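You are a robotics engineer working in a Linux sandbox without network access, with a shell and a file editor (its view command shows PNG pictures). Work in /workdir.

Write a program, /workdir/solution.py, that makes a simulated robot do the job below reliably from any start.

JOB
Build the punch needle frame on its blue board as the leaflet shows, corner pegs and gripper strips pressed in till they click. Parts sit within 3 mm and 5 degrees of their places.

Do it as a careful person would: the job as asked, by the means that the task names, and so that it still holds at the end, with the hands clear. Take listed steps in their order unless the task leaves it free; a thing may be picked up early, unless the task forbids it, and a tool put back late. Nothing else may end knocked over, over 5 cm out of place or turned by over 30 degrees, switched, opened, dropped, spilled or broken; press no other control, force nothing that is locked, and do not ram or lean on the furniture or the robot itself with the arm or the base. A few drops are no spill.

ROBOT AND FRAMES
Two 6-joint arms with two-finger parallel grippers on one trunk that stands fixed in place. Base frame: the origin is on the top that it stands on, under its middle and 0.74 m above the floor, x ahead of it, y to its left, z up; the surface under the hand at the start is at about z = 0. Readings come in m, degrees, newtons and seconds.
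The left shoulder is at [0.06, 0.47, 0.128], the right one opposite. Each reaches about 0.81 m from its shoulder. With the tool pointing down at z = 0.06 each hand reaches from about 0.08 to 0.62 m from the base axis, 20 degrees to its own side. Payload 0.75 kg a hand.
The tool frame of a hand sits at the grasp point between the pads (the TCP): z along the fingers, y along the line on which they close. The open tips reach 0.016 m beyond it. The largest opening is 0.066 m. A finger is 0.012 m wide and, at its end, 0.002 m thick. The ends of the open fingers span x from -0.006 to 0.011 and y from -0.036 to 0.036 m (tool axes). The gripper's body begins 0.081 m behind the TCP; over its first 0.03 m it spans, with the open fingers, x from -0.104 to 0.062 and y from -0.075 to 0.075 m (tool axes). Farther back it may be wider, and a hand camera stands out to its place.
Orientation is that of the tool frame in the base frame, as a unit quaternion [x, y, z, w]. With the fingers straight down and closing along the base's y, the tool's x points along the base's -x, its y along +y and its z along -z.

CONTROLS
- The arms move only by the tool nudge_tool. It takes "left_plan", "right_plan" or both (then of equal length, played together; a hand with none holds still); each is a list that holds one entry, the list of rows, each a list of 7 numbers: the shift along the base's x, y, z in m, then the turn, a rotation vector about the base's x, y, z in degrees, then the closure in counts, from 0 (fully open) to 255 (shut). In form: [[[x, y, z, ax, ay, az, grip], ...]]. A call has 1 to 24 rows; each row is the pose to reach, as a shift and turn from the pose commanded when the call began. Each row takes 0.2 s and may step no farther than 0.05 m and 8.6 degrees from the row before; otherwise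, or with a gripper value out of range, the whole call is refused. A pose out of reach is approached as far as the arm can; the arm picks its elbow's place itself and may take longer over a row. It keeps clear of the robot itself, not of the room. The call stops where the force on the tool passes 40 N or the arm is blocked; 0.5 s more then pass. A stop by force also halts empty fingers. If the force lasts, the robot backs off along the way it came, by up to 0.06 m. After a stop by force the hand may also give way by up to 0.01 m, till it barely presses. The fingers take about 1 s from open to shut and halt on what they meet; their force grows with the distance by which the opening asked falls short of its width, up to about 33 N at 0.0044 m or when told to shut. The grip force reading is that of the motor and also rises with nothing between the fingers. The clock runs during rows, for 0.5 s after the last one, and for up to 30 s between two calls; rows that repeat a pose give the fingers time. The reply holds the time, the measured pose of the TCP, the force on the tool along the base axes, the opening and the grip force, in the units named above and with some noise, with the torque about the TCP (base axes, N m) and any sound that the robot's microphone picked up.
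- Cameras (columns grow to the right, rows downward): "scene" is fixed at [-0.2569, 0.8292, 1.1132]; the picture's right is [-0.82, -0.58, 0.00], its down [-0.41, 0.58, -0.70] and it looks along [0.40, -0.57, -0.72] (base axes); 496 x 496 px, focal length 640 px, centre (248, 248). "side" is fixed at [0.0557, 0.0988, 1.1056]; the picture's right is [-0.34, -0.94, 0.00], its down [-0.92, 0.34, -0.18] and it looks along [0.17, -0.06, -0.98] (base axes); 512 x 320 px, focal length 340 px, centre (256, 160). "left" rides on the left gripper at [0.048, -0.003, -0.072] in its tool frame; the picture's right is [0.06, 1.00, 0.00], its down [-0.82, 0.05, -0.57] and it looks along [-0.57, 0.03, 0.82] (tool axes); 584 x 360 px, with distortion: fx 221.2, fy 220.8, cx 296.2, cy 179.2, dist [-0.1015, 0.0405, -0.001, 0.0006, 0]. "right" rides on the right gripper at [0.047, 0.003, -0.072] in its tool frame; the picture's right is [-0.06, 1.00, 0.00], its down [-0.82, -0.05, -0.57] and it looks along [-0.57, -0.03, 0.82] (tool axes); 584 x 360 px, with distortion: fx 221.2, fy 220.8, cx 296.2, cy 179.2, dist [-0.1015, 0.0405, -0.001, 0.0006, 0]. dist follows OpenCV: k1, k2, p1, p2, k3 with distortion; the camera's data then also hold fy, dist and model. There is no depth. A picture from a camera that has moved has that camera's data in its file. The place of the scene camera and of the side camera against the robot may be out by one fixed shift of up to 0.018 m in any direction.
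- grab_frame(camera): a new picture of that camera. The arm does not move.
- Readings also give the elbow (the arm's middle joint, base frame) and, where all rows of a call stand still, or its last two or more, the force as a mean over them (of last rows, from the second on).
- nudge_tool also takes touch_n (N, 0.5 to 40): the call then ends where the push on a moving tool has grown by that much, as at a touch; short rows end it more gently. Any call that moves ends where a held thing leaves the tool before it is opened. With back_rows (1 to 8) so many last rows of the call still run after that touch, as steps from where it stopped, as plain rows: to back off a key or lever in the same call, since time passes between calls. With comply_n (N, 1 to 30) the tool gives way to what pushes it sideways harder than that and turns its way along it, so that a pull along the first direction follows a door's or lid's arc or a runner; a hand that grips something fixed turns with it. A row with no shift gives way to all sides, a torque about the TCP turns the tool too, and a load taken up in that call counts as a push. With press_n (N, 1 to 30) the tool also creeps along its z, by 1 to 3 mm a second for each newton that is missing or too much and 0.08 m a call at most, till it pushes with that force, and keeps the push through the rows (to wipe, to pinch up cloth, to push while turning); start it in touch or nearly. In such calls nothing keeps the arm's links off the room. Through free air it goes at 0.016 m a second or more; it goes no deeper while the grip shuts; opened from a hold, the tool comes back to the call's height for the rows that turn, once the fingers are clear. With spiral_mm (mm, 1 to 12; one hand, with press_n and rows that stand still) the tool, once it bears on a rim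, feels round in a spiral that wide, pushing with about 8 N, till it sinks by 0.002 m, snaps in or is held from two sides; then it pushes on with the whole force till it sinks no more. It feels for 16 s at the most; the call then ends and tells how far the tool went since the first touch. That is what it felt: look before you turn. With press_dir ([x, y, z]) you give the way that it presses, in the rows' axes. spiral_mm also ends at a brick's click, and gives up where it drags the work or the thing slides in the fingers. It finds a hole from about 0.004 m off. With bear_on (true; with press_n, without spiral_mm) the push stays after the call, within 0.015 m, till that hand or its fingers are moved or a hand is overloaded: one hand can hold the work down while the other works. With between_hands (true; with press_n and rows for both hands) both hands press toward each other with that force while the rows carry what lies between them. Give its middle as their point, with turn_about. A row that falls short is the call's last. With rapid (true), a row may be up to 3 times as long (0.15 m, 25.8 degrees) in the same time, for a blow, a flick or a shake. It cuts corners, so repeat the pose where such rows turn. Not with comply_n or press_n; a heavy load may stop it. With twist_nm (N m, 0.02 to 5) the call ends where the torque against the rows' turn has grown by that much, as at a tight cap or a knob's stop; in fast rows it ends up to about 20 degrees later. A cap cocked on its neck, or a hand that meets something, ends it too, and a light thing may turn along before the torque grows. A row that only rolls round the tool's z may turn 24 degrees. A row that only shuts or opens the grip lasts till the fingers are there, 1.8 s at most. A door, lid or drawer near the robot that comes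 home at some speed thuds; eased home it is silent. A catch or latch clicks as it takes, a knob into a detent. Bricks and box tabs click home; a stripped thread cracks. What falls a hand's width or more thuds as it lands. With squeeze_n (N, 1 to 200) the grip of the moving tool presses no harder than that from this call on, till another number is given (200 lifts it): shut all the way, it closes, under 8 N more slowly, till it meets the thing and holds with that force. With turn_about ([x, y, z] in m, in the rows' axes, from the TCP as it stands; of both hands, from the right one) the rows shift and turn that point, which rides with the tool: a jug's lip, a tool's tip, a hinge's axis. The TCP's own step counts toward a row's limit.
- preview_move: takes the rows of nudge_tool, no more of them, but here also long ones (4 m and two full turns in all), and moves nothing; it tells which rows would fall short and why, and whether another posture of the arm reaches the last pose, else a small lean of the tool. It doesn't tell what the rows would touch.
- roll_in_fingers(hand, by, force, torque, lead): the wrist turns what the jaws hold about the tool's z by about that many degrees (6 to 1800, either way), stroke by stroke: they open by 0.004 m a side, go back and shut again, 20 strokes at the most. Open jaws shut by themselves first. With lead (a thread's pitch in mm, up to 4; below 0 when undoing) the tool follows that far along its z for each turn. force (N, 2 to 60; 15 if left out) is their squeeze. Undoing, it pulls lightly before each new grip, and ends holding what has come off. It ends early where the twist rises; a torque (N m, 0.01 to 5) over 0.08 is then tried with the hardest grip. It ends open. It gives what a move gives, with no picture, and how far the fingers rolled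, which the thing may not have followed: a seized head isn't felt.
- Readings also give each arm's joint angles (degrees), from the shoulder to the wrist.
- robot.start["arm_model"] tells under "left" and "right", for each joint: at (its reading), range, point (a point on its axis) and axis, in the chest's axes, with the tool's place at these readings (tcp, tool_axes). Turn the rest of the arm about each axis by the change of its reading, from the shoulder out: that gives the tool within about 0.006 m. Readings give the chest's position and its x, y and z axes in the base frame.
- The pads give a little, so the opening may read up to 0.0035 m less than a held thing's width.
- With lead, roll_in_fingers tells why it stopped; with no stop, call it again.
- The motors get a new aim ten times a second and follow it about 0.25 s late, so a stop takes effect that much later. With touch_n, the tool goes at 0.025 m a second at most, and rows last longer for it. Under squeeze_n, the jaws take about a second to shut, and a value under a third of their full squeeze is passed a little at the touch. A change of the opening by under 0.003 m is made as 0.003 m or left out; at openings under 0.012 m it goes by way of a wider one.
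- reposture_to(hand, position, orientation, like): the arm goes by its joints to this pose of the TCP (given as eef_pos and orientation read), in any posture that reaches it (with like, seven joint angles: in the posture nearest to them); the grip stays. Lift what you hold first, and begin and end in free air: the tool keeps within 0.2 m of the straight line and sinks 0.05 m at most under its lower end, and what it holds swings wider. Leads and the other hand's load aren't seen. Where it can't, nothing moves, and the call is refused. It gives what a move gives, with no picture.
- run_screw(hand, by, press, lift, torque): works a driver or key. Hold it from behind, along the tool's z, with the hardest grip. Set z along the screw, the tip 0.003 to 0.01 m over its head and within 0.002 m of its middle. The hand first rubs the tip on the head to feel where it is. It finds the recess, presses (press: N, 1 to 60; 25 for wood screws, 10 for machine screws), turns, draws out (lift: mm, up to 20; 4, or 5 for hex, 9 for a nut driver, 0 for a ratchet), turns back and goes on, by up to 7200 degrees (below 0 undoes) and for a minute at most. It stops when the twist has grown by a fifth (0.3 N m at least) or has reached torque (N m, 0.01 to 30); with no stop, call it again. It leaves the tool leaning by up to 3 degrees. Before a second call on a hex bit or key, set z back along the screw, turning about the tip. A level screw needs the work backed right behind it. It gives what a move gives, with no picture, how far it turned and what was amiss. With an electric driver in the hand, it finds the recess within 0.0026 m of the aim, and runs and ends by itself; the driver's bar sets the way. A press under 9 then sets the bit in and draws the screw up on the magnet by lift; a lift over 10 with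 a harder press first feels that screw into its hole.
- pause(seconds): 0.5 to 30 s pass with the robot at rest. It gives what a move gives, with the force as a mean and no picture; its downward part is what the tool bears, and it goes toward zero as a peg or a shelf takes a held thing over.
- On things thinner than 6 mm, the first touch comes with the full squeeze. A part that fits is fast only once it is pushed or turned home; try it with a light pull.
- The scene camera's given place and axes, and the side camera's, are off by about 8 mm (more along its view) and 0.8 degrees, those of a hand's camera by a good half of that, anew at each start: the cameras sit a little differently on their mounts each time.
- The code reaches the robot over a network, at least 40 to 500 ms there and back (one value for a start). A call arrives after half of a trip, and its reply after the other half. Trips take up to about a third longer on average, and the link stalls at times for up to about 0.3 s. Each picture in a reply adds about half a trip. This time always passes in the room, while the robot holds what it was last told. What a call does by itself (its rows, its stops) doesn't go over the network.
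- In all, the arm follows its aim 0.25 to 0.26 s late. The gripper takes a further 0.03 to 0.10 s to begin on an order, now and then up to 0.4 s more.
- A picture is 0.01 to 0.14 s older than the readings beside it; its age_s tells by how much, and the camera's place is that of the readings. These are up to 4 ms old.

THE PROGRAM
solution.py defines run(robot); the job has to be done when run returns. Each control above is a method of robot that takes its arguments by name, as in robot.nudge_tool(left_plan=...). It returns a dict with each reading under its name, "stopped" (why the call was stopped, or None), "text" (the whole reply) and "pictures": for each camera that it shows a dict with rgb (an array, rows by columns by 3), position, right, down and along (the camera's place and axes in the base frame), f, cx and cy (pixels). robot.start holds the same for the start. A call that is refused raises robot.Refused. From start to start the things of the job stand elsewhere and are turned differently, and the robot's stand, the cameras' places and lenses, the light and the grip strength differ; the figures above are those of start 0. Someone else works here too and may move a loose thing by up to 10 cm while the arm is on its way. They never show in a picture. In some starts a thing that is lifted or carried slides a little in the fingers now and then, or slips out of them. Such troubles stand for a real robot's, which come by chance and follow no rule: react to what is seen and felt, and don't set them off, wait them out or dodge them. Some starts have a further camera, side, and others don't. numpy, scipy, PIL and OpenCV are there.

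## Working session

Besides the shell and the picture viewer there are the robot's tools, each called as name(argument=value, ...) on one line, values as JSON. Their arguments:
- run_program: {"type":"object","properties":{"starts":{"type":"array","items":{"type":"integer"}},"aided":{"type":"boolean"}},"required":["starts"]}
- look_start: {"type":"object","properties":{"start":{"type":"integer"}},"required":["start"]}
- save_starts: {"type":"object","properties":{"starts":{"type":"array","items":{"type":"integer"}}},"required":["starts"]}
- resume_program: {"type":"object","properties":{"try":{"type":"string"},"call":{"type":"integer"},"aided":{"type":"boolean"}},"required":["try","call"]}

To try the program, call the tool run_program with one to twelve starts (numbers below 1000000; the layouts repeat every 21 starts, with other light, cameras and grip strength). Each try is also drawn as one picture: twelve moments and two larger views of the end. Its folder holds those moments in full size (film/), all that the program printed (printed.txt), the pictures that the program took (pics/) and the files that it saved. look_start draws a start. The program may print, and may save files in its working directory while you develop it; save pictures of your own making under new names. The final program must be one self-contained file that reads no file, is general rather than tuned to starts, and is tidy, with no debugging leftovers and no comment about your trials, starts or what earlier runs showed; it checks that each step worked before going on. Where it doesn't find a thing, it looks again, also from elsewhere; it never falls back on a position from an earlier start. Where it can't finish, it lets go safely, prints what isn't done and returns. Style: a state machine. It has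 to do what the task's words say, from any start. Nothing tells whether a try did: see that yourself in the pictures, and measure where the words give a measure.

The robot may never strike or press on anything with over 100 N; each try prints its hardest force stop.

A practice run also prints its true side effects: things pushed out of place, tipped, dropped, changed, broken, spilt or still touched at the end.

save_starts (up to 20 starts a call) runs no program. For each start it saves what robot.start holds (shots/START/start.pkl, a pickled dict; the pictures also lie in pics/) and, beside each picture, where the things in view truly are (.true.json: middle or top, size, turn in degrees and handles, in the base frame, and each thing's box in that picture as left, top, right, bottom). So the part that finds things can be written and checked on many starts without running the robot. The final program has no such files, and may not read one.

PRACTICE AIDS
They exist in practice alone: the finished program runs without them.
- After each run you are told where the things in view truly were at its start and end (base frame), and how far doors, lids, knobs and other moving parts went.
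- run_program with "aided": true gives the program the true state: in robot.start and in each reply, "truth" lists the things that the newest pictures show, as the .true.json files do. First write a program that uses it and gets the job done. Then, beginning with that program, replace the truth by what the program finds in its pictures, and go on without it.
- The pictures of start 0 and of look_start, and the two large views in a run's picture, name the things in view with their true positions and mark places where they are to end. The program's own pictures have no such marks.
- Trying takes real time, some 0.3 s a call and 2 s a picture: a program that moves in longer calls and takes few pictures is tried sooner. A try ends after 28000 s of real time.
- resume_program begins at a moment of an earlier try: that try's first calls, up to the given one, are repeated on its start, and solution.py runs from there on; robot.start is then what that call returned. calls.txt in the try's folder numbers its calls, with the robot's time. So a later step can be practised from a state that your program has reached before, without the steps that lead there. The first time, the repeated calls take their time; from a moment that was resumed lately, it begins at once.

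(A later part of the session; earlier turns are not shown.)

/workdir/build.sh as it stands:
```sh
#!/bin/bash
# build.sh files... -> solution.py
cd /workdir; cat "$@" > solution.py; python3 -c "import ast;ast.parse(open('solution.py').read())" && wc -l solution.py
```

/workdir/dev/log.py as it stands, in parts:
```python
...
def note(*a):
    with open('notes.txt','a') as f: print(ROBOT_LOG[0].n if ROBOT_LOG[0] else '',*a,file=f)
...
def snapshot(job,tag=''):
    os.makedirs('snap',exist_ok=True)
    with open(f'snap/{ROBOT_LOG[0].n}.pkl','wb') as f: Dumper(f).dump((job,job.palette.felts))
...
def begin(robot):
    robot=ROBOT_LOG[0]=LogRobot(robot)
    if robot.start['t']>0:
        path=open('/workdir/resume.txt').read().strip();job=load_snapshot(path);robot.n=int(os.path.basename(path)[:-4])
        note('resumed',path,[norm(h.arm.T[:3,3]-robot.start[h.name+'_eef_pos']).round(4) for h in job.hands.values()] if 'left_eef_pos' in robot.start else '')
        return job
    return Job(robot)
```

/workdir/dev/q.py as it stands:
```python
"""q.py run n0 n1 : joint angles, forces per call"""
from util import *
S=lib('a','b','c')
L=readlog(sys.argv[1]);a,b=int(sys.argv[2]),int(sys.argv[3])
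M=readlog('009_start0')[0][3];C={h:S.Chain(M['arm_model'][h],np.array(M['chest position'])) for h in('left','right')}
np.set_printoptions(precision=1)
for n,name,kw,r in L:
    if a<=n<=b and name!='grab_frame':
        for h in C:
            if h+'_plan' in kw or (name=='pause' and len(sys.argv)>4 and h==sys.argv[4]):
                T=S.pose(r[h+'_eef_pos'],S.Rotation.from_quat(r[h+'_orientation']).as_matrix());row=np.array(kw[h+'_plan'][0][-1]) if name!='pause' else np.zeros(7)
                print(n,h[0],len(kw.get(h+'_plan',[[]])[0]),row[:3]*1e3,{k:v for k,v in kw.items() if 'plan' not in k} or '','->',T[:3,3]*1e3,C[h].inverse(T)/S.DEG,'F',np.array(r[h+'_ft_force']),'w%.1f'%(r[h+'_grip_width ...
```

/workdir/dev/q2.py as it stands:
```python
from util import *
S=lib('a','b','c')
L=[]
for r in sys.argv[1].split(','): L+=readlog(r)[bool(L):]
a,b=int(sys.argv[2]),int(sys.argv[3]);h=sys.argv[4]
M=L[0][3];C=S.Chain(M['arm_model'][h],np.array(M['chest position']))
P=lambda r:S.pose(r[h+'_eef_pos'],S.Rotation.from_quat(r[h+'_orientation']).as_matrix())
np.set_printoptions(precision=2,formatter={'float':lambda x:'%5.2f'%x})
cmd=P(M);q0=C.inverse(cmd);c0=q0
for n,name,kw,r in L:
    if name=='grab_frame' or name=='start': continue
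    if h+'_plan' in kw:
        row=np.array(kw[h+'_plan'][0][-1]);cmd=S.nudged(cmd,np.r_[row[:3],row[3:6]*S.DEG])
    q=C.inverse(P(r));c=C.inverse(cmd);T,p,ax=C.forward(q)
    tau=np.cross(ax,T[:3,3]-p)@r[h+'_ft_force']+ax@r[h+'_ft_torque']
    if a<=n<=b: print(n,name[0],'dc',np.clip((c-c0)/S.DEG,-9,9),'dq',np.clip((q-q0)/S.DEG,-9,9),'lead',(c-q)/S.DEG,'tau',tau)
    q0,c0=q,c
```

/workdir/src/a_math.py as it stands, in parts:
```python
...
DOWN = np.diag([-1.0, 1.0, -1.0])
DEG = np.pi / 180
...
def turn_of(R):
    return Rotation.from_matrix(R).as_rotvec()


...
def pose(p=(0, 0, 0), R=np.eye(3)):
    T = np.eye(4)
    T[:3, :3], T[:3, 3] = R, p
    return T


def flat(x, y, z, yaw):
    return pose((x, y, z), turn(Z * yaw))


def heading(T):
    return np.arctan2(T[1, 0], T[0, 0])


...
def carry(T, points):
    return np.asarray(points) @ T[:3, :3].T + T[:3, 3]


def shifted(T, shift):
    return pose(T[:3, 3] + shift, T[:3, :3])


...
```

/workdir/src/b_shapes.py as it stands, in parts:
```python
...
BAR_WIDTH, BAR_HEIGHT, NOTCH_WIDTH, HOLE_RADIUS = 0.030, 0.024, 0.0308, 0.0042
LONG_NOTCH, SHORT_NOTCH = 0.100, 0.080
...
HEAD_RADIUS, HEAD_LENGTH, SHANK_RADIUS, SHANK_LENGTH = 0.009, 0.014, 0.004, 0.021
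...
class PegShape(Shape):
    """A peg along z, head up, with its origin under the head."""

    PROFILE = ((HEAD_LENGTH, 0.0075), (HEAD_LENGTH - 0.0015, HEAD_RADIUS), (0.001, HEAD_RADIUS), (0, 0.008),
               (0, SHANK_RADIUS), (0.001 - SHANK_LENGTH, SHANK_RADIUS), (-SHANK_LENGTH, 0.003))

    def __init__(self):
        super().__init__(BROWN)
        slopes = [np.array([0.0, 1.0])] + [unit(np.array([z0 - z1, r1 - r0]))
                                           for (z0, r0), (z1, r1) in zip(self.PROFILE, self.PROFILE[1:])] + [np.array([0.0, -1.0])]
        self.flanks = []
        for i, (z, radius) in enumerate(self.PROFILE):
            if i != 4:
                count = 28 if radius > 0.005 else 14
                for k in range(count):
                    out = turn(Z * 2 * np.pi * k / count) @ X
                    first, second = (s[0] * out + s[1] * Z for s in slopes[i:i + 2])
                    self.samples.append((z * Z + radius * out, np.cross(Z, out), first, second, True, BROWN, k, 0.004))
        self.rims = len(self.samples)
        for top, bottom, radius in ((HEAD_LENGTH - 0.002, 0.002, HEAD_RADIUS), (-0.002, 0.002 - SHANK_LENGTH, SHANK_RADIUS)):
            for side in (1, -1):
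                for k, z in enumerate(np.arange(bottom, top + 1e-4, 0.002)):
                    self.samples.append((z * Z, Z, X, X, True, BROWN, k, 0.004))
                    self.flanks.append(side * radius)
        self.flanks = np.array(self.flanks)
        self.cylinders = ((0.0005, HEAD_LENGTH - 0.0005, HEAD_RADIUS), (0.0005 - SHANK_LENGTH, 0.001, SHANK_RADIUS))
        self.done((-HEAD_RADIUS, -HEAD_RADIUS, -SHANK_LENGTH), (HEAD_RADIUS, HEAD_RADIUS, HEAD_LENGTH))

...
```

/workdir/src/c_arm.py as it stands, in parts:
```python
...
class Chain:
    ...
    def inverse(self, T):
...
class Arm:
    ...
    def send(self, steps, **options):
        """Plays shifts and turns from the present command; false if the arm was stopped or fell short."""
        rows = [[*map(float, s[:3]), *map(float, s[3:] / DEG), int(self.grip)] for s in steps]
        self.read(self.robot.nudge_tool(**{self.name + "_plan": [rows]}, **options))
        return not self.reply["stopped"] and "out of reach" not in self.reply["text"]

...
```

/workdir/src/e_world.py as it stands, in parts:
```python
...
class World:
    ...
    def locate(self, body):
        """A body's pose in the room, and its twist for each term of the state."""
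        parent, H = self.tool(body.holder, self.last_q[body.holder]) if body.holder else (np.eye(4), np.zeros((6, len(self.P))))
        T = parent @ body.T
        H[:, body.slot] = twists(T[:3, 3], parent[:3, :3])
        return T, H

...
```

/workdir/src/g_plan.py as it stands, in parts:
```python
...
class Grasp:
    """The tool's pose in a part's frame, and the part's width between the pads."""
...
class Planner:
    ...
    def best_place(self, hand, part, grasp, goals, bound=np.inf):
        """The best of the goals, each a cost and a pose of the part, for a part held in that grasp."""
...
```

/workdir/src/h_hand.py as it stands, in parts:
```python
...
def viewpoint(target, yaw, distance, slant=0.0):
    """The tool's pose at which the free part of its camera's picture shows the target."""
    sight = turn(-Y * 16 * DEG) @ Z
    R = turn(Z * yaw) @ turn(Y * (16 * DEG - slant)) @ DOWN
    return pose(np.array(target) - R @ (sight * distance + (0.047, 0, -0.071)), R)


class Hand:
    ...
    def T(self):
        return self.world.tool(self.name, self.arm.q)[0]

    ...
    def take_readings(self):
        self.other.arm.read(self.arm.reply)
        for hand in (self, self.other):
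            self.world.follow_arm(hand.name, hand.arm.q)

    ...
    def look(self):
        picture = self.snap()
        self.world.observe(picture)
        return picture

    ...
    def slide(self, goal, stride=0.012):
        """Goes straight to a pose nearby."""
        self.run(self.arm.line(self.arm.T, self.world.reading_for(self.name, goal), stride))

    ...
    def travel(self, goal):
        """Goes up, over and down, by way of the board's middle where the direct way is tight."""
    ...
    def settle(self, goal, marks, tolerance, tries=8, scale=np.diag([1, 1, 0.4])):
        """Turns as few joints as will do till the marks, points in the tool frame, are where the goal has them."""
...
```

```bash
cd /workdir; sed -i 's/PROFILE = ((HEAD_LENGTH, 0.0075), (HEAD_LENGTH - 0.0015, HEAD_RADIUS)/PROFILE = ((HEAD_LENGTH, 0.0063), (HEAD_LENGTH - 0.003, HEAD_RADIUS)/; s/((HEAD_LENGTH - 0.002, 0.002, HEAD_RADIUS)/((HEAD_LENGTH - 0.004, 0.002, HEAD_RADIUS)/' src/b_shapes.py
cat > dev/e3.py <<'E'
def rel(T): return np.r_[T[:3,3]*1e3,turn_of(T[:3,:3])/DEG]
def run(robot):
    job=begin(robot);W=job.world;site=job.site;L,R=job.hands['left'],job.hands['right']
    part=L.load;bars=sorted(W.parts[2:4],key=lambda b:b.T[1,3])
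    bar=bars[0];sx=np.sign(bar.T[0,0])
    seat=lambda:bar.T@pose((sx*SHORT_NOTCH,0,BAR_HEIGHT/2))
    pl=job.planner.best_place('left',part,Grasp(inverse(part.T),.018),[(0,seat()@flat(0,0,0,a*DEG)) for a in range(0,360,30)])
    spin=inverse(seat())@pl.goal;note('place',pl.cost,rel(pl.goal),rel(pl.goal@inverse(part.T)))
    aim=lambda up:seat()@pose(Z*up)@spin@inverse(part.T)
    state=lambda tag:note(tag,'tip',carry(inverse(seat())@W.locate(part)[0],-Z*SHANK_LENGTH)*1e3,rel(inverse(seat()@spin)@W.locate(part)[0]),'F',L.arm.force,'w',L.arm.width)
    L.travel(aim(.045));L.look();state('hover');L.slide(aim(.025));L.look();state('low')
    marks=carry(part.T,[-Z*SHANK_LENGTH])
    note(L.settle(aim(.0235),marks,.0003,tries=8));L.look();state('settled');note(L.settle(aim(.0235),marks,.0003,tries=8));state('settled');snapshot(job)
    for up in (.019,.014,.008,.004,.002,0,-.003,-.006,-.009):
        L.slide(aim(up),.003);state(up);note(L.arm.reply['text'] if up==-.009 else '')
    L.look();state('end');snapshot(job)
E
./build.sh src/*.py dev/log.py dev/e3.py; echo /workdir/runs/016_start30/snap/298.pkl > resume.txt; tail -3 runs/016_start30/calls.txt
```

```text
1611 solution.py
296 420.4 s grab_frame
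297 424.3 s nudge_tool
298 428.0 s nudge_tool
```

resume_program(try="runs/016_start30", call=298)

```text
start 30: the program ran to its end; ended at 485 s after 37 calls; force stops 0; side effects: frame short is still touched; frame peg is still touched; picture: runs/017_start30/film.png
truly, at the start (base frame, m): long frame bar middle [0.195, 0.379, 0.02], turned -100.0 degrees; short frame bar middle [0.307, 0.385, 0.02], turned -90.0 degrees; short frame bar middle [0.382, 0.385, 0.02], turned -90.0 degrees; long gripper strip middle [0.177, -0.134, 0.015], turned -141.0 degrees; long gripper strip middle [0.275, -0.14, 0.015], turned -90.0 degrees; short gripper strip middle [0.096, 0.024, 0.007], turned 117.0 degrees; short gripper strip middle [0.416, -0.123, 0.015], turned -51.0 degrees; corner peg middle [0.215, -0.225, 0.017], turned 97.0 degrees; corner peg middle [0.146, -0.29, 0.009], turned -49.0 degrees; corner peg middle [0.317, -0.225, 0.017], turned -120.0 degrees; corner peg middle [0.435, -0.257, 0.017], turned -135.0 degrees; long frame bar middle [0.401, 0.094, 0.02], turned 100.0 degrees; frame kit board middle [0.317, 0.105, 0.016], turned -90.0 degrees; frame leaflet middle [0.611, 0.11, 0.133], turned -97.0 degrees; cream napkin middle [0.327, -0.442, 0.022], its own corners [[0.408, -0.372, 0.001], [0.369, -0.493, 0.001], [0.342, -0.557, 0.001], [0.297, -0.387, 0.045]], 24% lying open
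truly, at the end (base frame, m): long frame bar middle [0.216, 0.122, 0.02], turned -90.0 degrees; short frame bar middle [0.297, 0.223, 0.02], turned -179.0 degrees; short frame bar middle [0.296, 0.023, 0.02], turned -179.0 degrees; long gripper strip middle [0.177, -0.134, 0.015], turned -141.0 degrees; long gripper strip middle [0.275, -0.14, 0.015], turned -90.0 degrees; short gripper strip middle [0.096, 0.024, 0.007], turned 117.0 degrees; short gripper strip middle [0.416, -0.123, 0.015], turned -51.0 degrees; corner peg middle [0.375, 0.021, 0.049], turned 75.0 degrees; corner peg middle [0.146, -0.29, 0.009], turned -49.0 degrees; corner peg middle [0.322, -0.219, 0.017], turned -30.0 degrees; corner peg middle [0.441, -0.253, 0.017], turned -45.0 degrees; long frame bar middle [0.376, 0.124, 0.02], turned 90.0 degrees; frame kit board middle [0.317, 0.105, 0.016], turned -90.0 degrees; cream napkin middle [0.327, -0.442, 0.022], its own corners [[0.408, -0.372, 0.001], [0.369, -0.493, 0.001], [0.342, -0.557, 0.001], [0.297, -0.387, 0.045]], 24% lying open; frame leaflet middle [0.611, 0.11, 0.133], turned -97.0 degrees
```

```bash
cd /workdir/dev; export OMP_NUM_THREADS=1; cat ../runs/017*/notes.txt; python3 q.py 017 318 335; python3 lk.py 017 303 306 318 335 -s 2.5 -c 150,20,470,260
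```

```text
298 resumed /workdir/runs/016_start30/snap/298.pkl [np.float64(0.0002), np.float64(0.0001)]
298 place 1.012799603560437 [384.04  20.95  31.95   1.25   1.34 -90.07] [ 384.08   23.4    50.56 -126.25  126.42    2.03]
303   look l 9h:1.00 0:1.00 1:0.72 2:0.98 4:0.98 3:0.98
303 hover tip [ 1.48  0.07 27.7 ] [ 0.53  0.97 48.68  1.38  1.65 -0.35] F [ 3.96 -6.09 -0.01] w 0.0162
306   look l 9h:0.71 0:1.00 4:0.98 1:0.36 2:0.99 3:0.99
306 low tip [-0.27  1.67  0.52] [-1.53 -0.36 21.52  0.25  0.4  -0.04] F [  7.03 -10.52   4.75] w 0.0162
314 0.0006337726930897313
316   look l 9h:0.79 0:1.00 4:0.98 1:0.25 2:0.99 3:0.99
316 settled tip [0.77 1.22 3.64] [-1.2   0.68 24.64  0.25  0.05  0.36] F [-2.48  3.86 -2.42] w 0.0162
324 0.0014508794327075963
324 settled tip [ 0.68 -0.79  4.44] [ 0.62  0.57 25.44  0.28 -0.49  0.2 ] F [-7.6 11.4 -0.7] w 0.0162
325 0.019 tip [-0.12 -0.32  0.55] [ 0.28 -0.14 21.55  0.05 -0.09 -0.2 ] F [ 0.8 -1.6  9.2] w 0.0162
325 
326 0.014 tip [ 1.19 -1.77  0.36] [ 1.59  1.09 21.36  0.29 -0.49 -0.02] F [ 1.9 -6.1 15.9] w 0.0162
326 
327 0.008 tip [ 1.49 -4.61 -0.48] [ 4.08  1.14 20.51  0.95 -1.45 -0.01] F [ 1.6 -4.5 19.4] w 0.0162
327 
328 0.004 tip [ 1.25 -3.4  -2.21] [ 2.84  0.87 18.78  1.04 -1.53 -0.12] F [ 4.2 -8.1 20.6] w 0.0162
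328 
329 0.002 tip [ 1.23 -1.22 -3.54] [ 0.77  0.91 17.45  0.88 -1.2   0.05] F [ 0.7 -2.5 18.2] w 0.0162
329 
330 0 tip [ 1.96 -1.52 -4.53] [ 1.09  1.64 16.46  0.87 -1.2   0.29] F [-8.5 10.6 19. ] w 0.0162
330 
331 -0.003 tip [ 2.34 -2.85 -7.34] [ 2.33  1.99 13.65  0.96 -1.44  0.08] F [-6.2  7.3 22.6] w 0.0162
331 
332 -0.006 tip [ 2.92 -3.04 -9.65] [ 2.48  2.48 11.34  1.21 -1.51  0.04] F [ 0.4 -1.7 27.5] w 0.0162
332 
333 -0.009 tip [ -0.01  -1.66 -22.97] [ 1.37 -0.07 -1.97  0.16 -0.8  -0.14] F [-1.4 -0.5 29.8] w 0.0122
333 t: 483.9
left_eef_pos: [0.3811, 0.0264, 0.046]
left_orientation: [-0.698, 0.715, 0.014, 0.045]
left_ft_force: [-1.4, -0.5, 29.8]
left_ft_torque: [-0.18, 0.16, -0.05]
left_grip_width: 0.0122
left_finger_force: 27.7
left_joint angles: [55.9, 46.8, 0.0, 51.8, -4.8, 83.9, 145.0]
left_elbow: [0.2059, 0.2549, 0.29]
right_eef_pos: [0.2738, -0.4237, 0.1652]
right_orientation: [-0.233, 0.972, -0.01, -0.02]
right_ft_force: [1.3, 0.4, 0.2]
right_ft_torque: [0.0, -0.02, 0.0]
right_grip_width: 0.0295
right_finger_force: 0.0
right_joint angles: [13.3, -23.9, 0.0, 125.7, -1.2, 80.5, -13.4]
right_elbow: [-0.005, -0.4849, 0.4261]
left joints allow a turn about the tool's z of: [320.0, -30.0]
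chest position: [0.0001, 0.0001, 0.128]
chest axes: [[1.0, 0.0, 0.0004], [0.0, 1.0, 0.0], [-0.0004, 0.0, 1.0]]
335   look l 0:1.00 4:0.18 2:0.98 3:0.77
335 end tip [  0.02  -0.76 -23.36] [ 0.46 -0.08 -2.37  0.28 -0.83 -0.2 ] F [-0.97 -0.41 29.4 ] w 0.0122
318 l 2 [-0.2  0.3 25.9]  -> [380.6  27.9  65.1] [ -55.9   58.1   36.8    5.2   88.8 -144.8] F [ 6.2 -8.5 -0.4] w16.2 
319 l 2 [ 0.3 -0.4  5.9]  -> [380.4  27.8  70.4] [ -55.9   57.5   36.9    5.1   88.8 -145.5] F [  8.4 -11.9   0.5] w16.2 
320 l 2 [ 1.6 -2.4  4. ]  -> [382.1  25.7  74.3] [ -56.    57.6   35.9    5.2   89.2 -145.4] F [-0.9 -0.2 -3.9] w16.2 
321 l 2 [-2.3  3.4 -5.7]  -> [381.8  26.2  74.4] [ -55.9   57.6   36.1    5.1   89.2 -145.4] F [ 7.1 -9.5  0.1] w16.2 
322 l 2 [ -1.4   2.1 -25. ]  -> [381.   27.6  69.3] [ -55.9   57.8   36.6    5.2   89.  -145.5] F [-5.   9.1  3. ] w16.2 
323 l 2 [ 1.5 -2.2 24.7]  -> [379.6  29.3  69.4] [ -55.9   57.3   37.6    5.1   88.7 -145.5] F [  8.7 -12.5   0.8] w16.2 
324 l 2 [  1.5  -2.3 -16.1]  -> [381.8  26.4  73.5] [ -55.9   57.4   36.5    5.1   88.8 -145.4] F [-7.6 11.4 -0.7] w16.2 
325 l 4 [-1.1  2.9 -9.7]  -> [381.2  26.7  69.7] [ -55.9   57.8   36.5    5.1   88.8 -145.1] F [ 0.8 -1.6  9.2] w16.2 
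326 l 4 [ 2.9  1.8 -5.4]  -> [382.3  25.5  69.4] [ -55.9   57.8   36.6    5.1   88.3 -145.2] F [ 1.9 -6.1 15.9] w16.2 
327 l 6 [-0.6  1.  -9.7]  -> [382.1  23.3  68.3] [ -56.    57.1   38.1    5.1   86.4 -145.4] F [ 1.6 -4.5 19.4] w16.2 
328 l 7 [-1.5  2.3 -5.9]  -> [381.8  24.6  66.6] [ -56.    56.7   39.2    5.1   85.6 -145.3] F [ 4.2 -8.1 20.6] w16.2 
329 l 7 [-1.1  1.7 -4.8]  -> [381.9  26.6  65.4] [ -55.9   56.6   39.6    5.2   85.6 -145.3] F [ 0.7 -2.5 18.2] w16.2 
330 l 7 [ 1.8 -2.6 -3.6]  -> [382.6  26.3  64.4] [ -55.9   56.8   39.3    5.2   85.6 -145.5] F [-8.5 10.6 19. ] w16.2 
331 l 8 [ -2.    2.9 -12.7]  -> [382.9  25.2  61.5] [ -55.9   57.    39.6    5.1   85.  -145.3] F [-6.2  7.3 22.6] w16.2 
332 l 8 [-0.6  0.9 -8.3]  -> [383.3  25.1  59.2] [ -55.9   56.9   40.1    5.3   84.3 -145.3] F [ 0.4 -1.7 27.5] w16.2 
333 l 8 [-1.7  0.7 -8.1]  -> [381.1  26.4  46. ] [ -55.8   58.    40.7    4.8   83.8 -145.1] F [-1.4 -0.5 29.8] w12.2 
```

View /workdir/v/a.png

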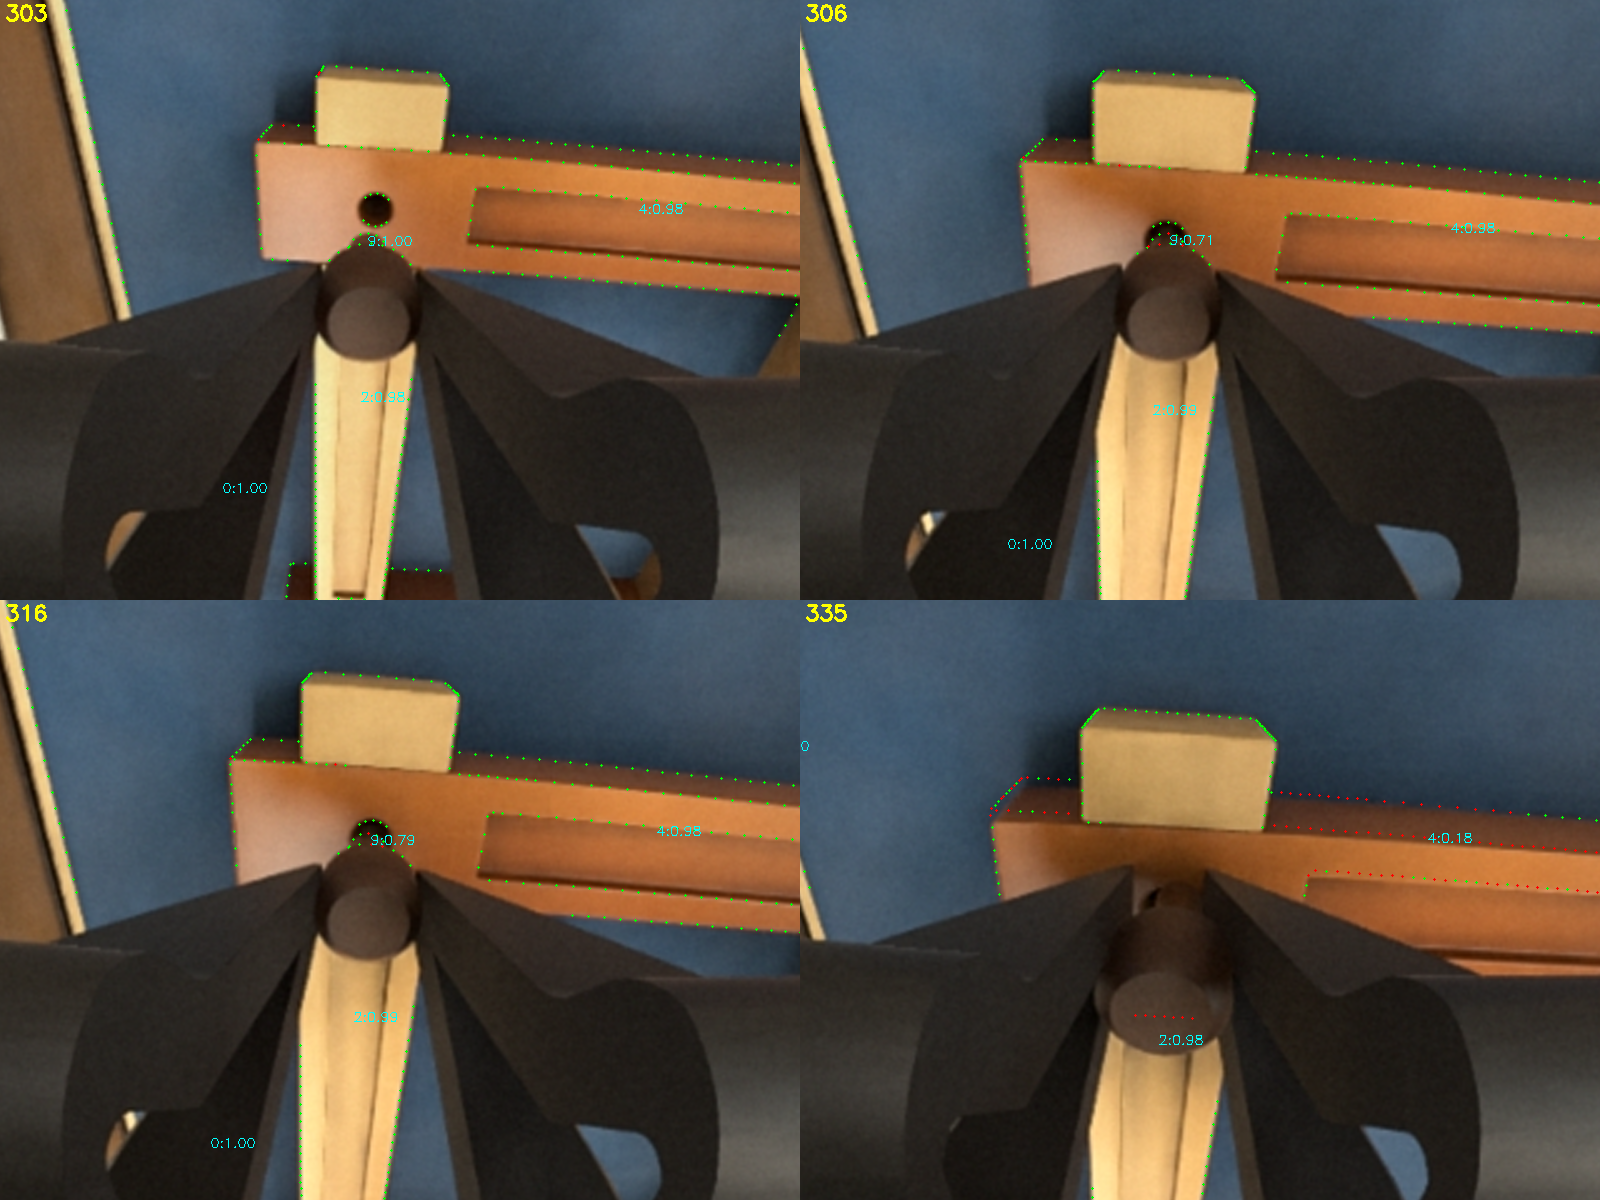

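```bash
cd /workdir/dev; export OMP_NUM_THREADS=1; python3 q2.py 009_start30,014,015,016,017 299 333 left
```

```text
299 n dc [ 7.90  7.97 -9.00  9.00  9.00 -9.00] dq [ 7.65  7.55 -9.00  9.00  9.00 -9.00] lead [-0.26  0.63 -1.09  0.60  0.20 -0.59] tau [-1.12  1.01  2.80  0.09  1.71  0.01]
300 n dc [-3.64  9.00 -9.00  9.00  9.00 -9.00] dq [-3.90  9.00 -9.00  9.00  9.00 -9.00] lead [ 0.00  0.57 -0.91 -0.49 -0.00  0.06] tau [-0.20  1.63  3.32  0.08  2.36  0.01]
301 n dc [ 6.69  4.94 -9.00  9.00  9.00 -9.00] dq [ 6.17  8.37 -9.00  9.00  9.00 -9.00] lead [ 0.52 -2.86  2.37 -0.97 -2.18  0.21] tau [-0.04 -0.50 -1.51  0.06 -1.47  0.00]
302 p dc [ 0.00  0.00  0.00  0.00  0.00  0.00] dq [ 0.01  0.03 -0.09  0.00  0.06  0.02] lead [ 0.52 -2.88  2.46 -0.97 -2.24  0.20] tau [-0.24 -0.31 -1.13 -0.04 -1.12 -0.03]
304 n dc [ 0.81 -0.27  6.78 -2.04 -6.11  0.26] dq [ 0.70 -1.72  8.38 -1.68 -7.03  0.01] lead [ 0.62 -1.43  0.85 -1.33 -1.32  0.45] tau [-0.65 -3.85 -4.50 -0.00 -2.46  0.00]
305 p dc [ 0.00  0.00  0.00  0.00  0.00  0.00] dq [ 0.00  0.00  0.00  0.00  0.00  0.00] lead [ 0.62 -1.43  0.85 -1.33 -1.32  0.45] tau [-0.47 -3.05 -3.74  0.07 -2.12  0.01]
307 n dc [-0.00 -0.28  0.03  0.01 -0.03 -0.67] dq [ 0.00  0.01 -0.05 -0.01  0.05 -0.32] lead [ 0.61 -1.72  0.93 -1.31 -1.39  0.10] tau [-0.67 -0.24 -1.35 -0.16 -1.35  0.03]
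308 n dc [ 0.00  0.00 -0.91 -0.01  0.00  0.45] dq [ 0.05  0.06 -0.41 -0.31  0.17  0.08] lead [ 0.57 -1.78  0.42 -1.01 -1.56  0.46] tau [-0.02  0.90  0.96  0.00  0.56 -0.01]
309 n dc [ 0.14  0.01 -0.01 -0.01  0.01  0.33] dq [ 0.11 -0.08  0.08  0.05 -0.24  0.09] lead [ 0.60 -1.70  0.33 -1.06 -1.31  0.70] tau [-0.40  0.14 -0.22 -0.08 -0.25 -0.01]
310 n dc [ 0.00  0.11  0.82  0.00  0.03  0.27] dq [ 0.04 -0.04  0.28 -0.03 -0.03  0.51] lead [ 0.57 -1.55  0.87 -1.03 -1.25  0.46] tau [-0.82 -0.79 -2.22 -0.25 -1.84 -0.01]
311 n dc [ 0.00 -0.03  0.00 -0.00 -0.00  0.00] dq [ 0.03 -0.02  0.03  0.00 -0.02  0.03] lead [ 0.54 -1.56  0.84 -1.04 -1.23  0.43] tau [-0.64 -0.20 -0.48 -0.22 -0.42  0.02]
312 n dc [ 0.00 -0.02  0.00 -0.00 -0.00  0.00] dq [ 0.06 -0.11  0.18  0.00 -0.08  0.05] lead [ 0.48 -1.48  0.66 -1.04 -1.15  0.38] tau [-0.49 -0.82 -1.96 -0.14 -1.58 -0.03]
313 n dc [-0.37 -0.14  0.02  0.01 -0.02 -0.51] dq [-0.06  0.13 -0.24  0.07  0.37 -0.04] lead [ 0.16 -1.74  0.93 -1.10 -1.54 -0.09] tau [ 0.55  0.56  0.21  0.13 -0.18 -0.00]
314 n dc [-0.03 -0.01 -0.91 -0.00 -0.02 -0.18] dq [-0.00 -0.00 -0.26 -0.09  0.03 -0.48] lead [ 0.13 -1.75  0.27 -1.02 -1.60  0.21] tau [ 0.49  2.34  2.13  0.05  0.97  0.00]
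315 p dc [ 0.00  0.00  0.00  0.00  0.00  0.00] dq [-0.06  0.03 -0.20  0.02  0.07 -0.05] lead [ 0.19 -1.78  0.48 -1.04 -1.67  0.25] tau [ 0.33  1.55  1.75  0.04  1.00  0.01]
317 n dc [-0.00  2.76 -0.05  0.01  0.04  0.50] dq [-0.03  0.85  0.08  0.01 -0.36  0.23] lead [ 0.22  0.14  0.35 -1.04 -1.27  0.52] tau [ 0.20 -0.53  0.67 -0.01  1.11 -0.03]
318 n dc [ 0.01 -3.12  0.80 -0.02  0.06  0.01] dq [-0.02 -0.69  1.12  0.04 -0.56  0.42] lead [ 0.25 -2.30  0.03 -1.09 -0.65  0.11] tau [ 0.04 -0.40 -2.20  0.02 -2.05 -0.01]
319 n dc [-0.01 -0.60 -0.03  0.02 -0.00 -0.69] dq [-0.00 -0.62  0.12 -0.05  0.07 -0.79] lead [ 0.25 -2.28 -0.12 -1.02 -0.72  0.21] tau [-0.07 -0.94 -3.20  0.08 -2.72 -0.01]
320 n dc [-0.00  0.03 -0.82 -0.01  0.01  0.00] dq [-0.01  0.14 -1.02  0.10  0.31  0.12] lead [ 0.26 -2.38  0.08 -1.13 -1.02  0.09] tau [-0.46  2.04  1.08 -0.26 -0.09 -0.01]
321 n dc [ 0.00 -0.02  1.11  0.01  0.00  0.00] dq [ 0.05 -0.08  0.13 -0.13  0.05 -0.03] lead [ 0.21 -2.32  1.07 -0.99 -1.07  0.12] tau [ 0.06 -0.87 -2.78  0.13 -2.55  0.02]
322 n dc [-0.00  2.54  0.14  0.02 -0.07 -0.01] dq [-0.03  0.27  0.50  0.12 -0.16 -0.08] lead [ 0.23 -0.05  0.71 -1.09 -0.98  0.18] tau [ 0.69 -1.21  1.25  0.23  1.92  0.00]
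323 n dc [ 0.00 -2.48 -0.20 -0.02  0.08  0.01] dq [ 0.03 -0.58  1.07 -0.13 -0.39 -0.01] lead [ 0.21 -1.95 -0.55 -0.98 -0.51  0.20] tau [-0.13 -1.16 -3.47  0.04 -2.86 -0.01]
324 n dc [-0.00  2.29 -1.14  0.01 -0.08 -0.01] dq [ 0.01  0.15 -1.09  0.04  0.12  0.13] lead [ 0.20  0.19 -0.61 -1.01 -0.71  0.05] tau [ 0.29  0.98  3.05 -0.02  2.57 -0.00]
325 n dc [ 0.01  0.48  1.00  0.20 -0.37  0.51] dq [-0.05  0.40 -0.00  0.04  0.06  0.34] lead [ 0.25  0.27  0.40 -0.85 -1.14  0.22] tau [-0.14 -4.90 -2.81  0.06 -0.02  0.00]
326 n dc [ 0.36  0.10  0.85  0.01 -1.06 -0.29] dq [ 0.04  0.00  0.03 -0.03 -0.50 -0.15] lead [ 0.57  0.37  1.21 -0.81 -1.70  0.08] tau [-1.11 -8.79 -5.67 -0.22 -0.78  0.02]
327 n dc [ 0.00  0.12  1.63  0.01 -1.63  0.03] dq [-0.14 -0.71  1.50 -0.01 -1.95 -0.18] lead [ 0.71  1.20  1.34 -0.79 -1.38  0.29] tau [-0.71 -10.79 -6.57 -0.06 -0.65 -0.00]
328 n dc [ 0.02  0.12  0.94 -0.01 -0.39  0.22] dq [ 0.04 -0.45  1.16  0.03 -0.83  0.13] lead [ 0.69  1.78  1.12 -0.83 -0.93  0.38] tau [-0.70 -11.82 -8.07  0.02 -1.66 -0.02]
329 n dc [ 0.00  0.48  0.06  0.01  0.29 -0.23] dq [ 0.11 -0.06  0.35  0.05  0.07 -0.07] lead [ 0.59  2.32  0.83 -0.87 -0.71  0.21] tau [-0.52 -10.26 -6.03  0.03 -0.53  0.02]
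330 n dc [-0.00  0.62 -0.48 -0.00 -0.60  0.01] dq [ 0.04  0.23 -0.24  0.00  0.02 -0.20] lead [ 0.54  2.70  0.58 -0.88 -1.32  0.42] tau [-0.35 -9.63 -2.49  0.00  2.75 -0.00]
331 n dc [-0.00  0.85  0.93  0.01 -0.58  0.26] dq [-0.01  0.15  0.28 -0.07 -0.68  0.19] lead [ 0.55  3.40  1.23 -0.80 -1.22  0.50] tau [-0.38 -12.08 -4.69  0.07  1.73 -0.04]
332 n dc [-0.00  0.69  0.33  0.01 -0.50  0.01] dq [-0.03 -0.04  0.52  0.16 -0.68 -0.02] lead [ 0.58  4.14  1.04 -0.96 -1.04  0.52] tau [-0.37 -15.14 -8.36  0.21 -0.11  0.01]
333 n dc [-0.00  0.70  0.28 -0.28 -0.35  0.01] dq [ 0.05  1.04  0.59 -0.45 -0.46  0.25] lead [ 0.53  3.79  0.73 -0.79 -0.93  0.28] tau [-0.83 -16.34 -8.55 -0.02  0.27  0.05]
```

```bash
cd /workdir; cat > dev/e3.py <<'E'
def rel(T): return np.r_[T[:3,3]*1e3,turn_of(T[:3,:3])/DEG]
def run(robot):
    job=begin(robot);W=job.world;site=job.site;L,R=job.hands['left'],job.hands['right']
    part=L.load;bars=sorted(W.parts[2:4],key=lambda b:b.T[1,3])
    bar=bars[0];sx=np.sign(bar.T[0,0])
    seat=lambda:bar.T@pose((sx*SHORT_NOTCH,0,BAR_HEIGHT/2))
    spin=pose(R=(inverse(seat())@W.locate(part)[0])[:3,:3]);spin=flat(0,0,0,heading(spin))
    aim=lambda up:seat()@pose(Z*up)@spin@inverse(part.T)
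    state=lambda tag:note(tag,'tip',carry(inverse(seat())@W.locate(part)[0],-Z*SHANK_LENGTH)*1e3,rel(inverse(seat()@spin)@W.locate(part)[0])[3:],'F',L.arm.force,'w',L.arm.width)
    marks=carry(part.T,[-Z*SHANK_LENGTH])
    for k in range(5):
        state('start');t=L.arm.reply['t']
        L.arm.send([np.zeros(6)]*3,press_n=10,spiral_mm=4);L.take_readings();L.arm.command=L.arm.q;L.arm.way=np.zeros(6)
        state('spiral');note(L.arm.reply['t']-t,[l for l in L.arm.reply['text'].split('\n') if not l.startswith(('right','chest','left_j','left_e','left_o','left_f','left_g'))],[k for k in L.arm.reply if not k.startswith(('left','right'))])
        L.look();state('seen')
        if k==0: snapshot(job)
        L.slide(shifted(L.T,Z*.03),.004);L.look();state('up')
        L.slide(aim(.026));L.look();note(L.settle(aim(.025),marks,.0007,tries=4))
E
./build.sh src/*.py dev/log.py dev/e3.py; echo /workdir/runs/017_start30/snap/324.pkl > resume.txt
```

```text
1613 solution.py
```

resume_program(try="runs/017_start30", call=324)

```text
start 30: the program ran to its end; ended at 583 s after 59 calls; force stops 0; side effects: frame short is still touched; frame peg is still touched; picture: runs/018_start30/film.png
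truly, at the start (base frame, m): long frame bar middle [0.195, 0.379, 0.02], turned -100.0 degrees; short frame bar middle [0.307, 0.385, 0.02], turned -90.0 degrees; short frame bar middle [0.382, 0.385, 0.02], turned -90.0 degrees; long gripper strip middle [0.177, -0.134, 0.015], turned -141.0 degrees; long gripper strip middle [0.275, -0.14, 0.015], turned -90.0 degrees; short gripper strip middle [0.096, 0.024, 0.007], turned 117.0 degrees; short gripper strip middle [0.416, -0.123, 0.015], turned -51.0 degrees; corner peg middle [0.215, -0.225, 0.017], turned 97.0 degrees; corner peg middle [0.146, -0.29, 0.009], turned -49.0 degrees; corner peg middle [0.317, -0.225, 0.017], turned -120.0 degrees; corner peg middle [0.435, -0.257, 0.017], turned -135.0 degrees; long frame bar middle [0.401, 0.094, 0.02], turned 100.0 degrees; frame kit board middle [0.317, 0.105, 0.016], turned -90.0 degrees; frame leaflet middle [0.611, 0.11, 0.133], turned -97.0 degrees; cream napkin middle [0.327, -0.442, 0.022], its own corners [[0.408, -0.372, 0.001], [0.369, -0.493, 0.001], [0.342, -0.557, 0.001], [0.297, -0.387, 0.045]], 24% lying open
truly, at the end (base frame, m): long frame bar middle [0.221, 0.123, 0.02], turned -90.0 degrees; short frame bar middle [0.3, 0.223, 0.022], turned -180.0 degrees; short frame bar middle [0.301, 0.023, 0.041], turned -180.0 degrees; long gripper strip middle [0.177, -0.134, 0.015], turned -141.0 degrees; long gripper strip middle [0.275, -0.14, 0.015], turned -90.0 degrees; short gripper strip middle [0.096, 0.024, 0.007], turned 117.0 degrees; short gripper strip middle [0.416, -0.123, 0.015], turned -51.0 degrees; corner peg middle [0.381, 0.024, 0.053], turned 77.0 degrees; corner peg middle [0.146, -0.29, 0.009], turned -49.0 degrees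; corner peg middle [0.327, -0.211, 0.017], turned -30.0 degrees; corner peg middle [0.447, -0.247, 0.017], turned -45.0 degrees; long frame bar middle [0.381, 0.123, 0.033], turned 90.0 degrees; frame kit board middle [0.317, 0.105, 0.016], turned -90.0 degrees; cream napkin middle [0.327, -0.442, 0.022], its own corners [[0.408, -0.372, 0.001], [0.369, -0.493, 0.001], [0.342, -0.557, 0.001], [0.297, -0.387, 0.045]], 24% lying open; frame leaflet middle [0.611, 0.11, 0.133], turned -97.0 degrees
```

```bash
cd /workdir/dev; cat ../runs/018*/notes.txt | cut -c1-420
```

```text
324 resumed /workdir/runs/017_start30/snap/324.pkl [np.float64(0.0002), np.float64(0.0002)]
324 start tip [ 0.68 -0.79  4.44] [ 0.28 -0.49  0.  ] F [-7.6 11.4 -0.7] w 0.0162
325 spiral tip [ 7.99 -3.68 -2.99] [ 0.6  -1.72 -0.22] F [ 0.11 -0.71 10.18] w 0.0164
325 17.799999999999955 ['t: 483.4', 'left_mean force: [0.11, -0.71, 10.18]', "left joints allow a turn about the tool's z of: [320.0, -30.0]", 'the left tool went since the first touch: [0.0061, 0.0001, -0.0038]'] ['stopped', 'text', 't', 'the left tool went since the first touch', 'chest position', 'chest axes', 'pictures']
327   look l 0:1.00 4:0.34 2:1.00 3:0.88
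327 seen tip [ 8.45 -2.78 -3.09] [ 0.81 -1.77 -0.1 ] F [-8.77  7.82 10.56] w 0.0162
330   look l 9h:0.36 0:1.00 4:0.97 3:0.91 2:1.00
330 up tip [9.5  1.77 2.15] [0.16 1.1  0.32] F [-7.52 10.91 -1.61] w 0.0162
333   look l 9h:0.36 0:1.00 1:0.11 4:0.99 2:0.99 3:1.00
335 0.0005227190161684988
335 start tip [-0.07  0.54  3.41] [-0.06  0.55 -0.01] F [  8.4 -11.8   0.7] w 0.0162
336   ! nudge_tool {'stopped': 'stopped in row 3 (left hand): it sank and bears again, or is held from two sides; the commanded pose is now the measured one'}
336 spiral tip [  0.76  -1.46 -18.97] [ 0.87 -0.95  0.13] F [ 5.06 -8.32  4.96] w 0.0162
336 4.5 ['t: 498.7', 'left_mean force: [5.06, -8.32, 4.96]', "left joints allow a turn about the tool's z of: [320.0, -30.0]", 'the left tool went since the first touch: [-0.0001, -0.0005, -0.0158]', 'stopped in row 3 (left hand): it sank and bears again, or is held from two sides; the commanded pose is now the measured one'] ['stopped', 'text', 't', 'the left tool went since the first touch', 'chest position', 'ches
338   look l 0:1.00 4:0.70 2:1.00 3:0.87
338 seen tip [  0.89  -0.9  -19.11] [ 1.08 -0.93 -0.08] F [ 1.34 -2.45  1.94] w 0.0162
341   look l 9h:0.21 0:1.00 4:0.26 2:0.41 3:0.95
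341 up tip [0.35 0.34 4.01] [ 0.74 -0.42 -0.27] F [ 0.8  -0.77 -5.2 ] w 0.0162
344   look l 9h:0.14 0:1.00 4:0.19 2:0.94 3:0.87
348 0.0009427522543504041
348 start tip [-0.22  0.    6.4 ] [-0.15 -0.22  0.2 ] F [ 1.4 -3.5  1. ] w 0.0162
349   ! nudge_tool {'stopped': 'stopped in row 3 (left hand): it sank and bears again, or is held from two sides; the commanded pose is now the measured one'}
349 spiral tip [  2.41  -2.03 -23.64] [ 0.44 -0.75  0.31] F [ 0.49 -1.75  7.24] w 0.0162
349 9.100000000000023 ['t: 521.1', 'left_mean force: [0.49, -1.75, 7.24]', "left joints allow a turn about the tool's z of: [320.0, -30.0]", 'the left tool went since the first touch: [0.002, -0.0012, -0.0057]', 'stopped in row 3 (left hand): it sank and bears again, or is held from two sides; the commanded pose is now the measured one'] ['stopped', 'text', 't', 'the left tool went since the first touch', 'chest posi
351   look l 0:1.00 4:0.53 2:0.47 3:0.76
351 seen tip [  2.56  -0.24 -22.73] [ 0.68 -0.5   0.4 ] F [ 2.   -2.78  1.21] w 0.0162
354   look l 0:1.00 4:0.16 2:0.94 3:0.77
354 up tip [1.64 0.58 1.41] [ 0.33 -0.09  0.34] F [-0.83  0.87 -5.79] w 0.0162
357   look l 0:1.00 4:0.25 2:0.92 3:0.72
357 0.0006827048219332453
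357 start tip [0.49 0.6  2.86] [0.21 0.02 0.07] F [ 1.42 -1.1  -4.94] w 0.0162
358   ! nudge_tool {'stopped': 'stopped in row 3 (left hand): it sank and bears again, or is held from two sides; the commanded pose is now the measured one', 'heard': 'snap'}
358 spiral tip [  3.65  -3.07 -23.3 ] [ 0.52 -0.46 -0.2 ] F [ 1.43 -3.33  2.43] w 0.0162
358 6.2000000000000455 ['t: 535.7', 'left_mean force: [1.43, -3.33, 2.43]', "left joints allow a turn about the tool's z of: [320.0, -30.0]", 'the left tool went since the first touch: [0.0013, -0.0004, -0.0005]', 'heard: snap', 'stopped in row 3 (left hand): it sank and bears again, or is held from two sides; the commanded pose is now the measured one'] ['stopped', 'text', 't', 'the left tool went since the first to
360   look l 0:1.00 4:0.89 2:0.19 3:0.76
360 seen tip [  0.72  -1.13 -23.15] [ 0.56 -0.39 -0.55] F [ 5.28 -7.74  6.64] w 0.0162
363   look l 0:1.00 4:0.23 2:0.93 3:0.78
363 up tip [ 0.67 -1.18  1.33] [ 0.21  0.12 -0.5 ] F [ 2.34 -3.46 -4.63] w 0.0162
366   look l 0:1.00 4:0.25 2:0.91 3:0.86
370 0.0015170798967516631
370 start tip [ 0.42 -1.44  4.4 ] [-0.13  0.02 -0.22] F [ 2.7 -3.1 -2.4] w 0.0162
371 spiral tip [ -4.75  -2.6  -22.65] [ 1.6  -2.57  0.43] F [ 2.41 -3.47  7.62] w 0.0162
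371 19.699999999999932 ['t: 568.8', 'left_mean force: [2.41, -3.47, 7.62]', "left joints allow a turn about the tool's z of: [320.0, -20.0]", 'the left tool went since the first touch: [-0.0077, 0.0029, -0.002]'] ['stopped', 'text', 't', 'the left tool went since the first touch', 'chest position', 'chest axes', 'pictures']
373   look l 0:1.00 4:0.93 2:0.50 3:0.93
373 seen tip [  0.56  -1.31 -23.02] [ 1.82 -2.37  0.94] F [ 2.5  -5.99  4.43] w 0.0162
376   look l 0:1.00 4:0.11 2:0.90 3:0.22
376 up tip [-0.29  6.53 -6.36] [ 0.6  -0.58  1.13] F [-0.29  0.13 -5.65] w 0.0162
379   look l 0:1.00 4:0.14 2:0.91 3:0.22
383 0.002038101163781713
```

```bash
cd /workdir/dev; export OMP_NUM_THREADS=1; python3 lk.py 018 327 330 333 338 341 360 -s 2.5 -c 190,30,420,230 -r
```

```text
(no output)
```

View /workdir/v/a.png

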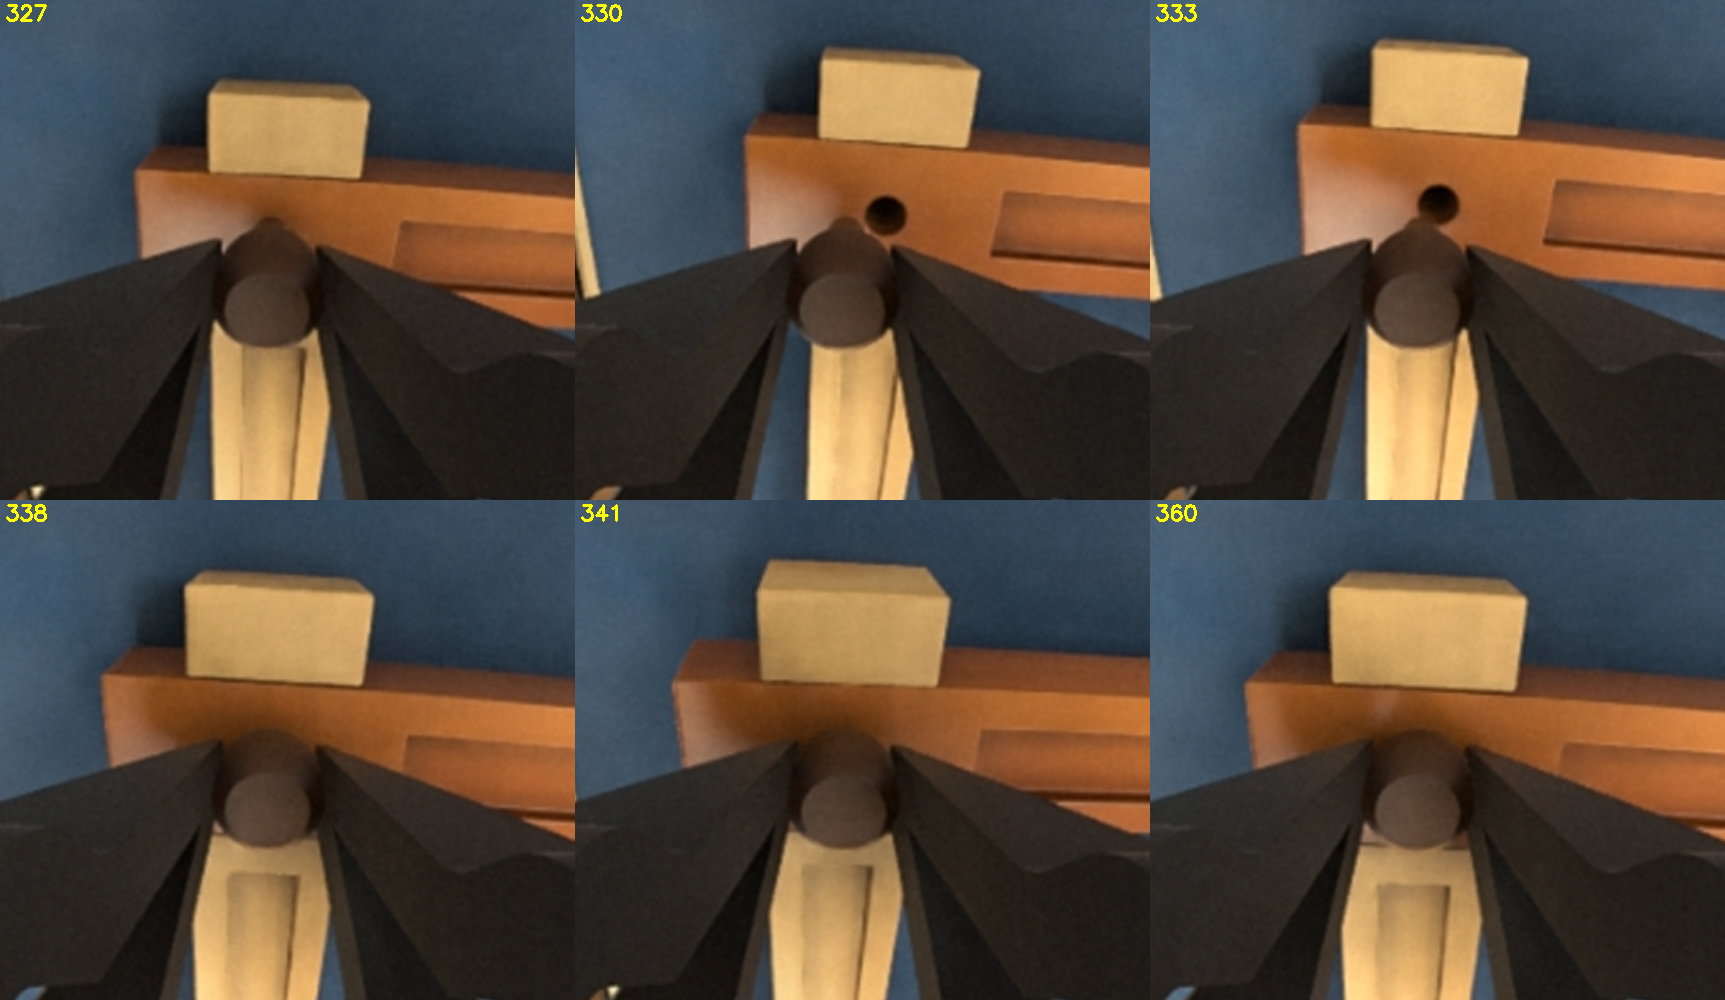

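```bash
cd /workdir; cat > dev/e3.py <<'E'
def rel(T): return np.r_[T[:3,3]*1e3,turn_of(T[:3,:3])/DEG]
def run(robot):
    job=begin(robot);W=job.world;site=job.site;L,R=job.hands['left'],job.hands['right']
    part=L.load;bars=sorted(W.parts[2:4],key=lambda b:b.T[1,3])
    bar=bars[0];sx=np.sign(bar.T[0,0])
    seat=lambda:bar.T@pose((sx*SHORT_NOTCH,0,BAR_HEIGHT/2))
    spin=pose(R=(inverse(seat())@W.locate(part)[0])[:3,:3]);spin=flat(0,0,0,heading(spin))
    aim=lambda up:seat()@pose(Z*(up+SHANK_LENGTH))@spin@inverse(part.T)
    tip=lambda:carry(inverse(seat())@W.locate(part)[0],-Z*SHANK_LENGTH)
    state=lambda tag:note(tag,'tip',tip()*1e3,'F',L.arm.force.round(0),'inhand',rel(part.T@pose(R=DOWN))[:3])
    L.slide(aim(.02))
    R.travel(viewpoint(seat()[:3,3]+(0,0,.005),100*DEG,.11,62*DEG));R.look();L.look();R.look();snapshot(job)
    for k in range(10):
        marks=carry(part.T,[-Z*SHANK_LENGTH])
        L.slide(aim(.006),.006);L.look();L.settle(aim(.003),marks,.0006,tries=5,scale=np.diag([1,1,.25]));state('start')
        L.slide(aim(-.003),.002);state('  down');L.look();state('  left');R.look();state('  right')
        L.slide(aim(.015),.004);L.look();R.look()
E
./build.sh src/*.py dev/log.py dev/e3.py
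```

```text
1612 solution.py
```

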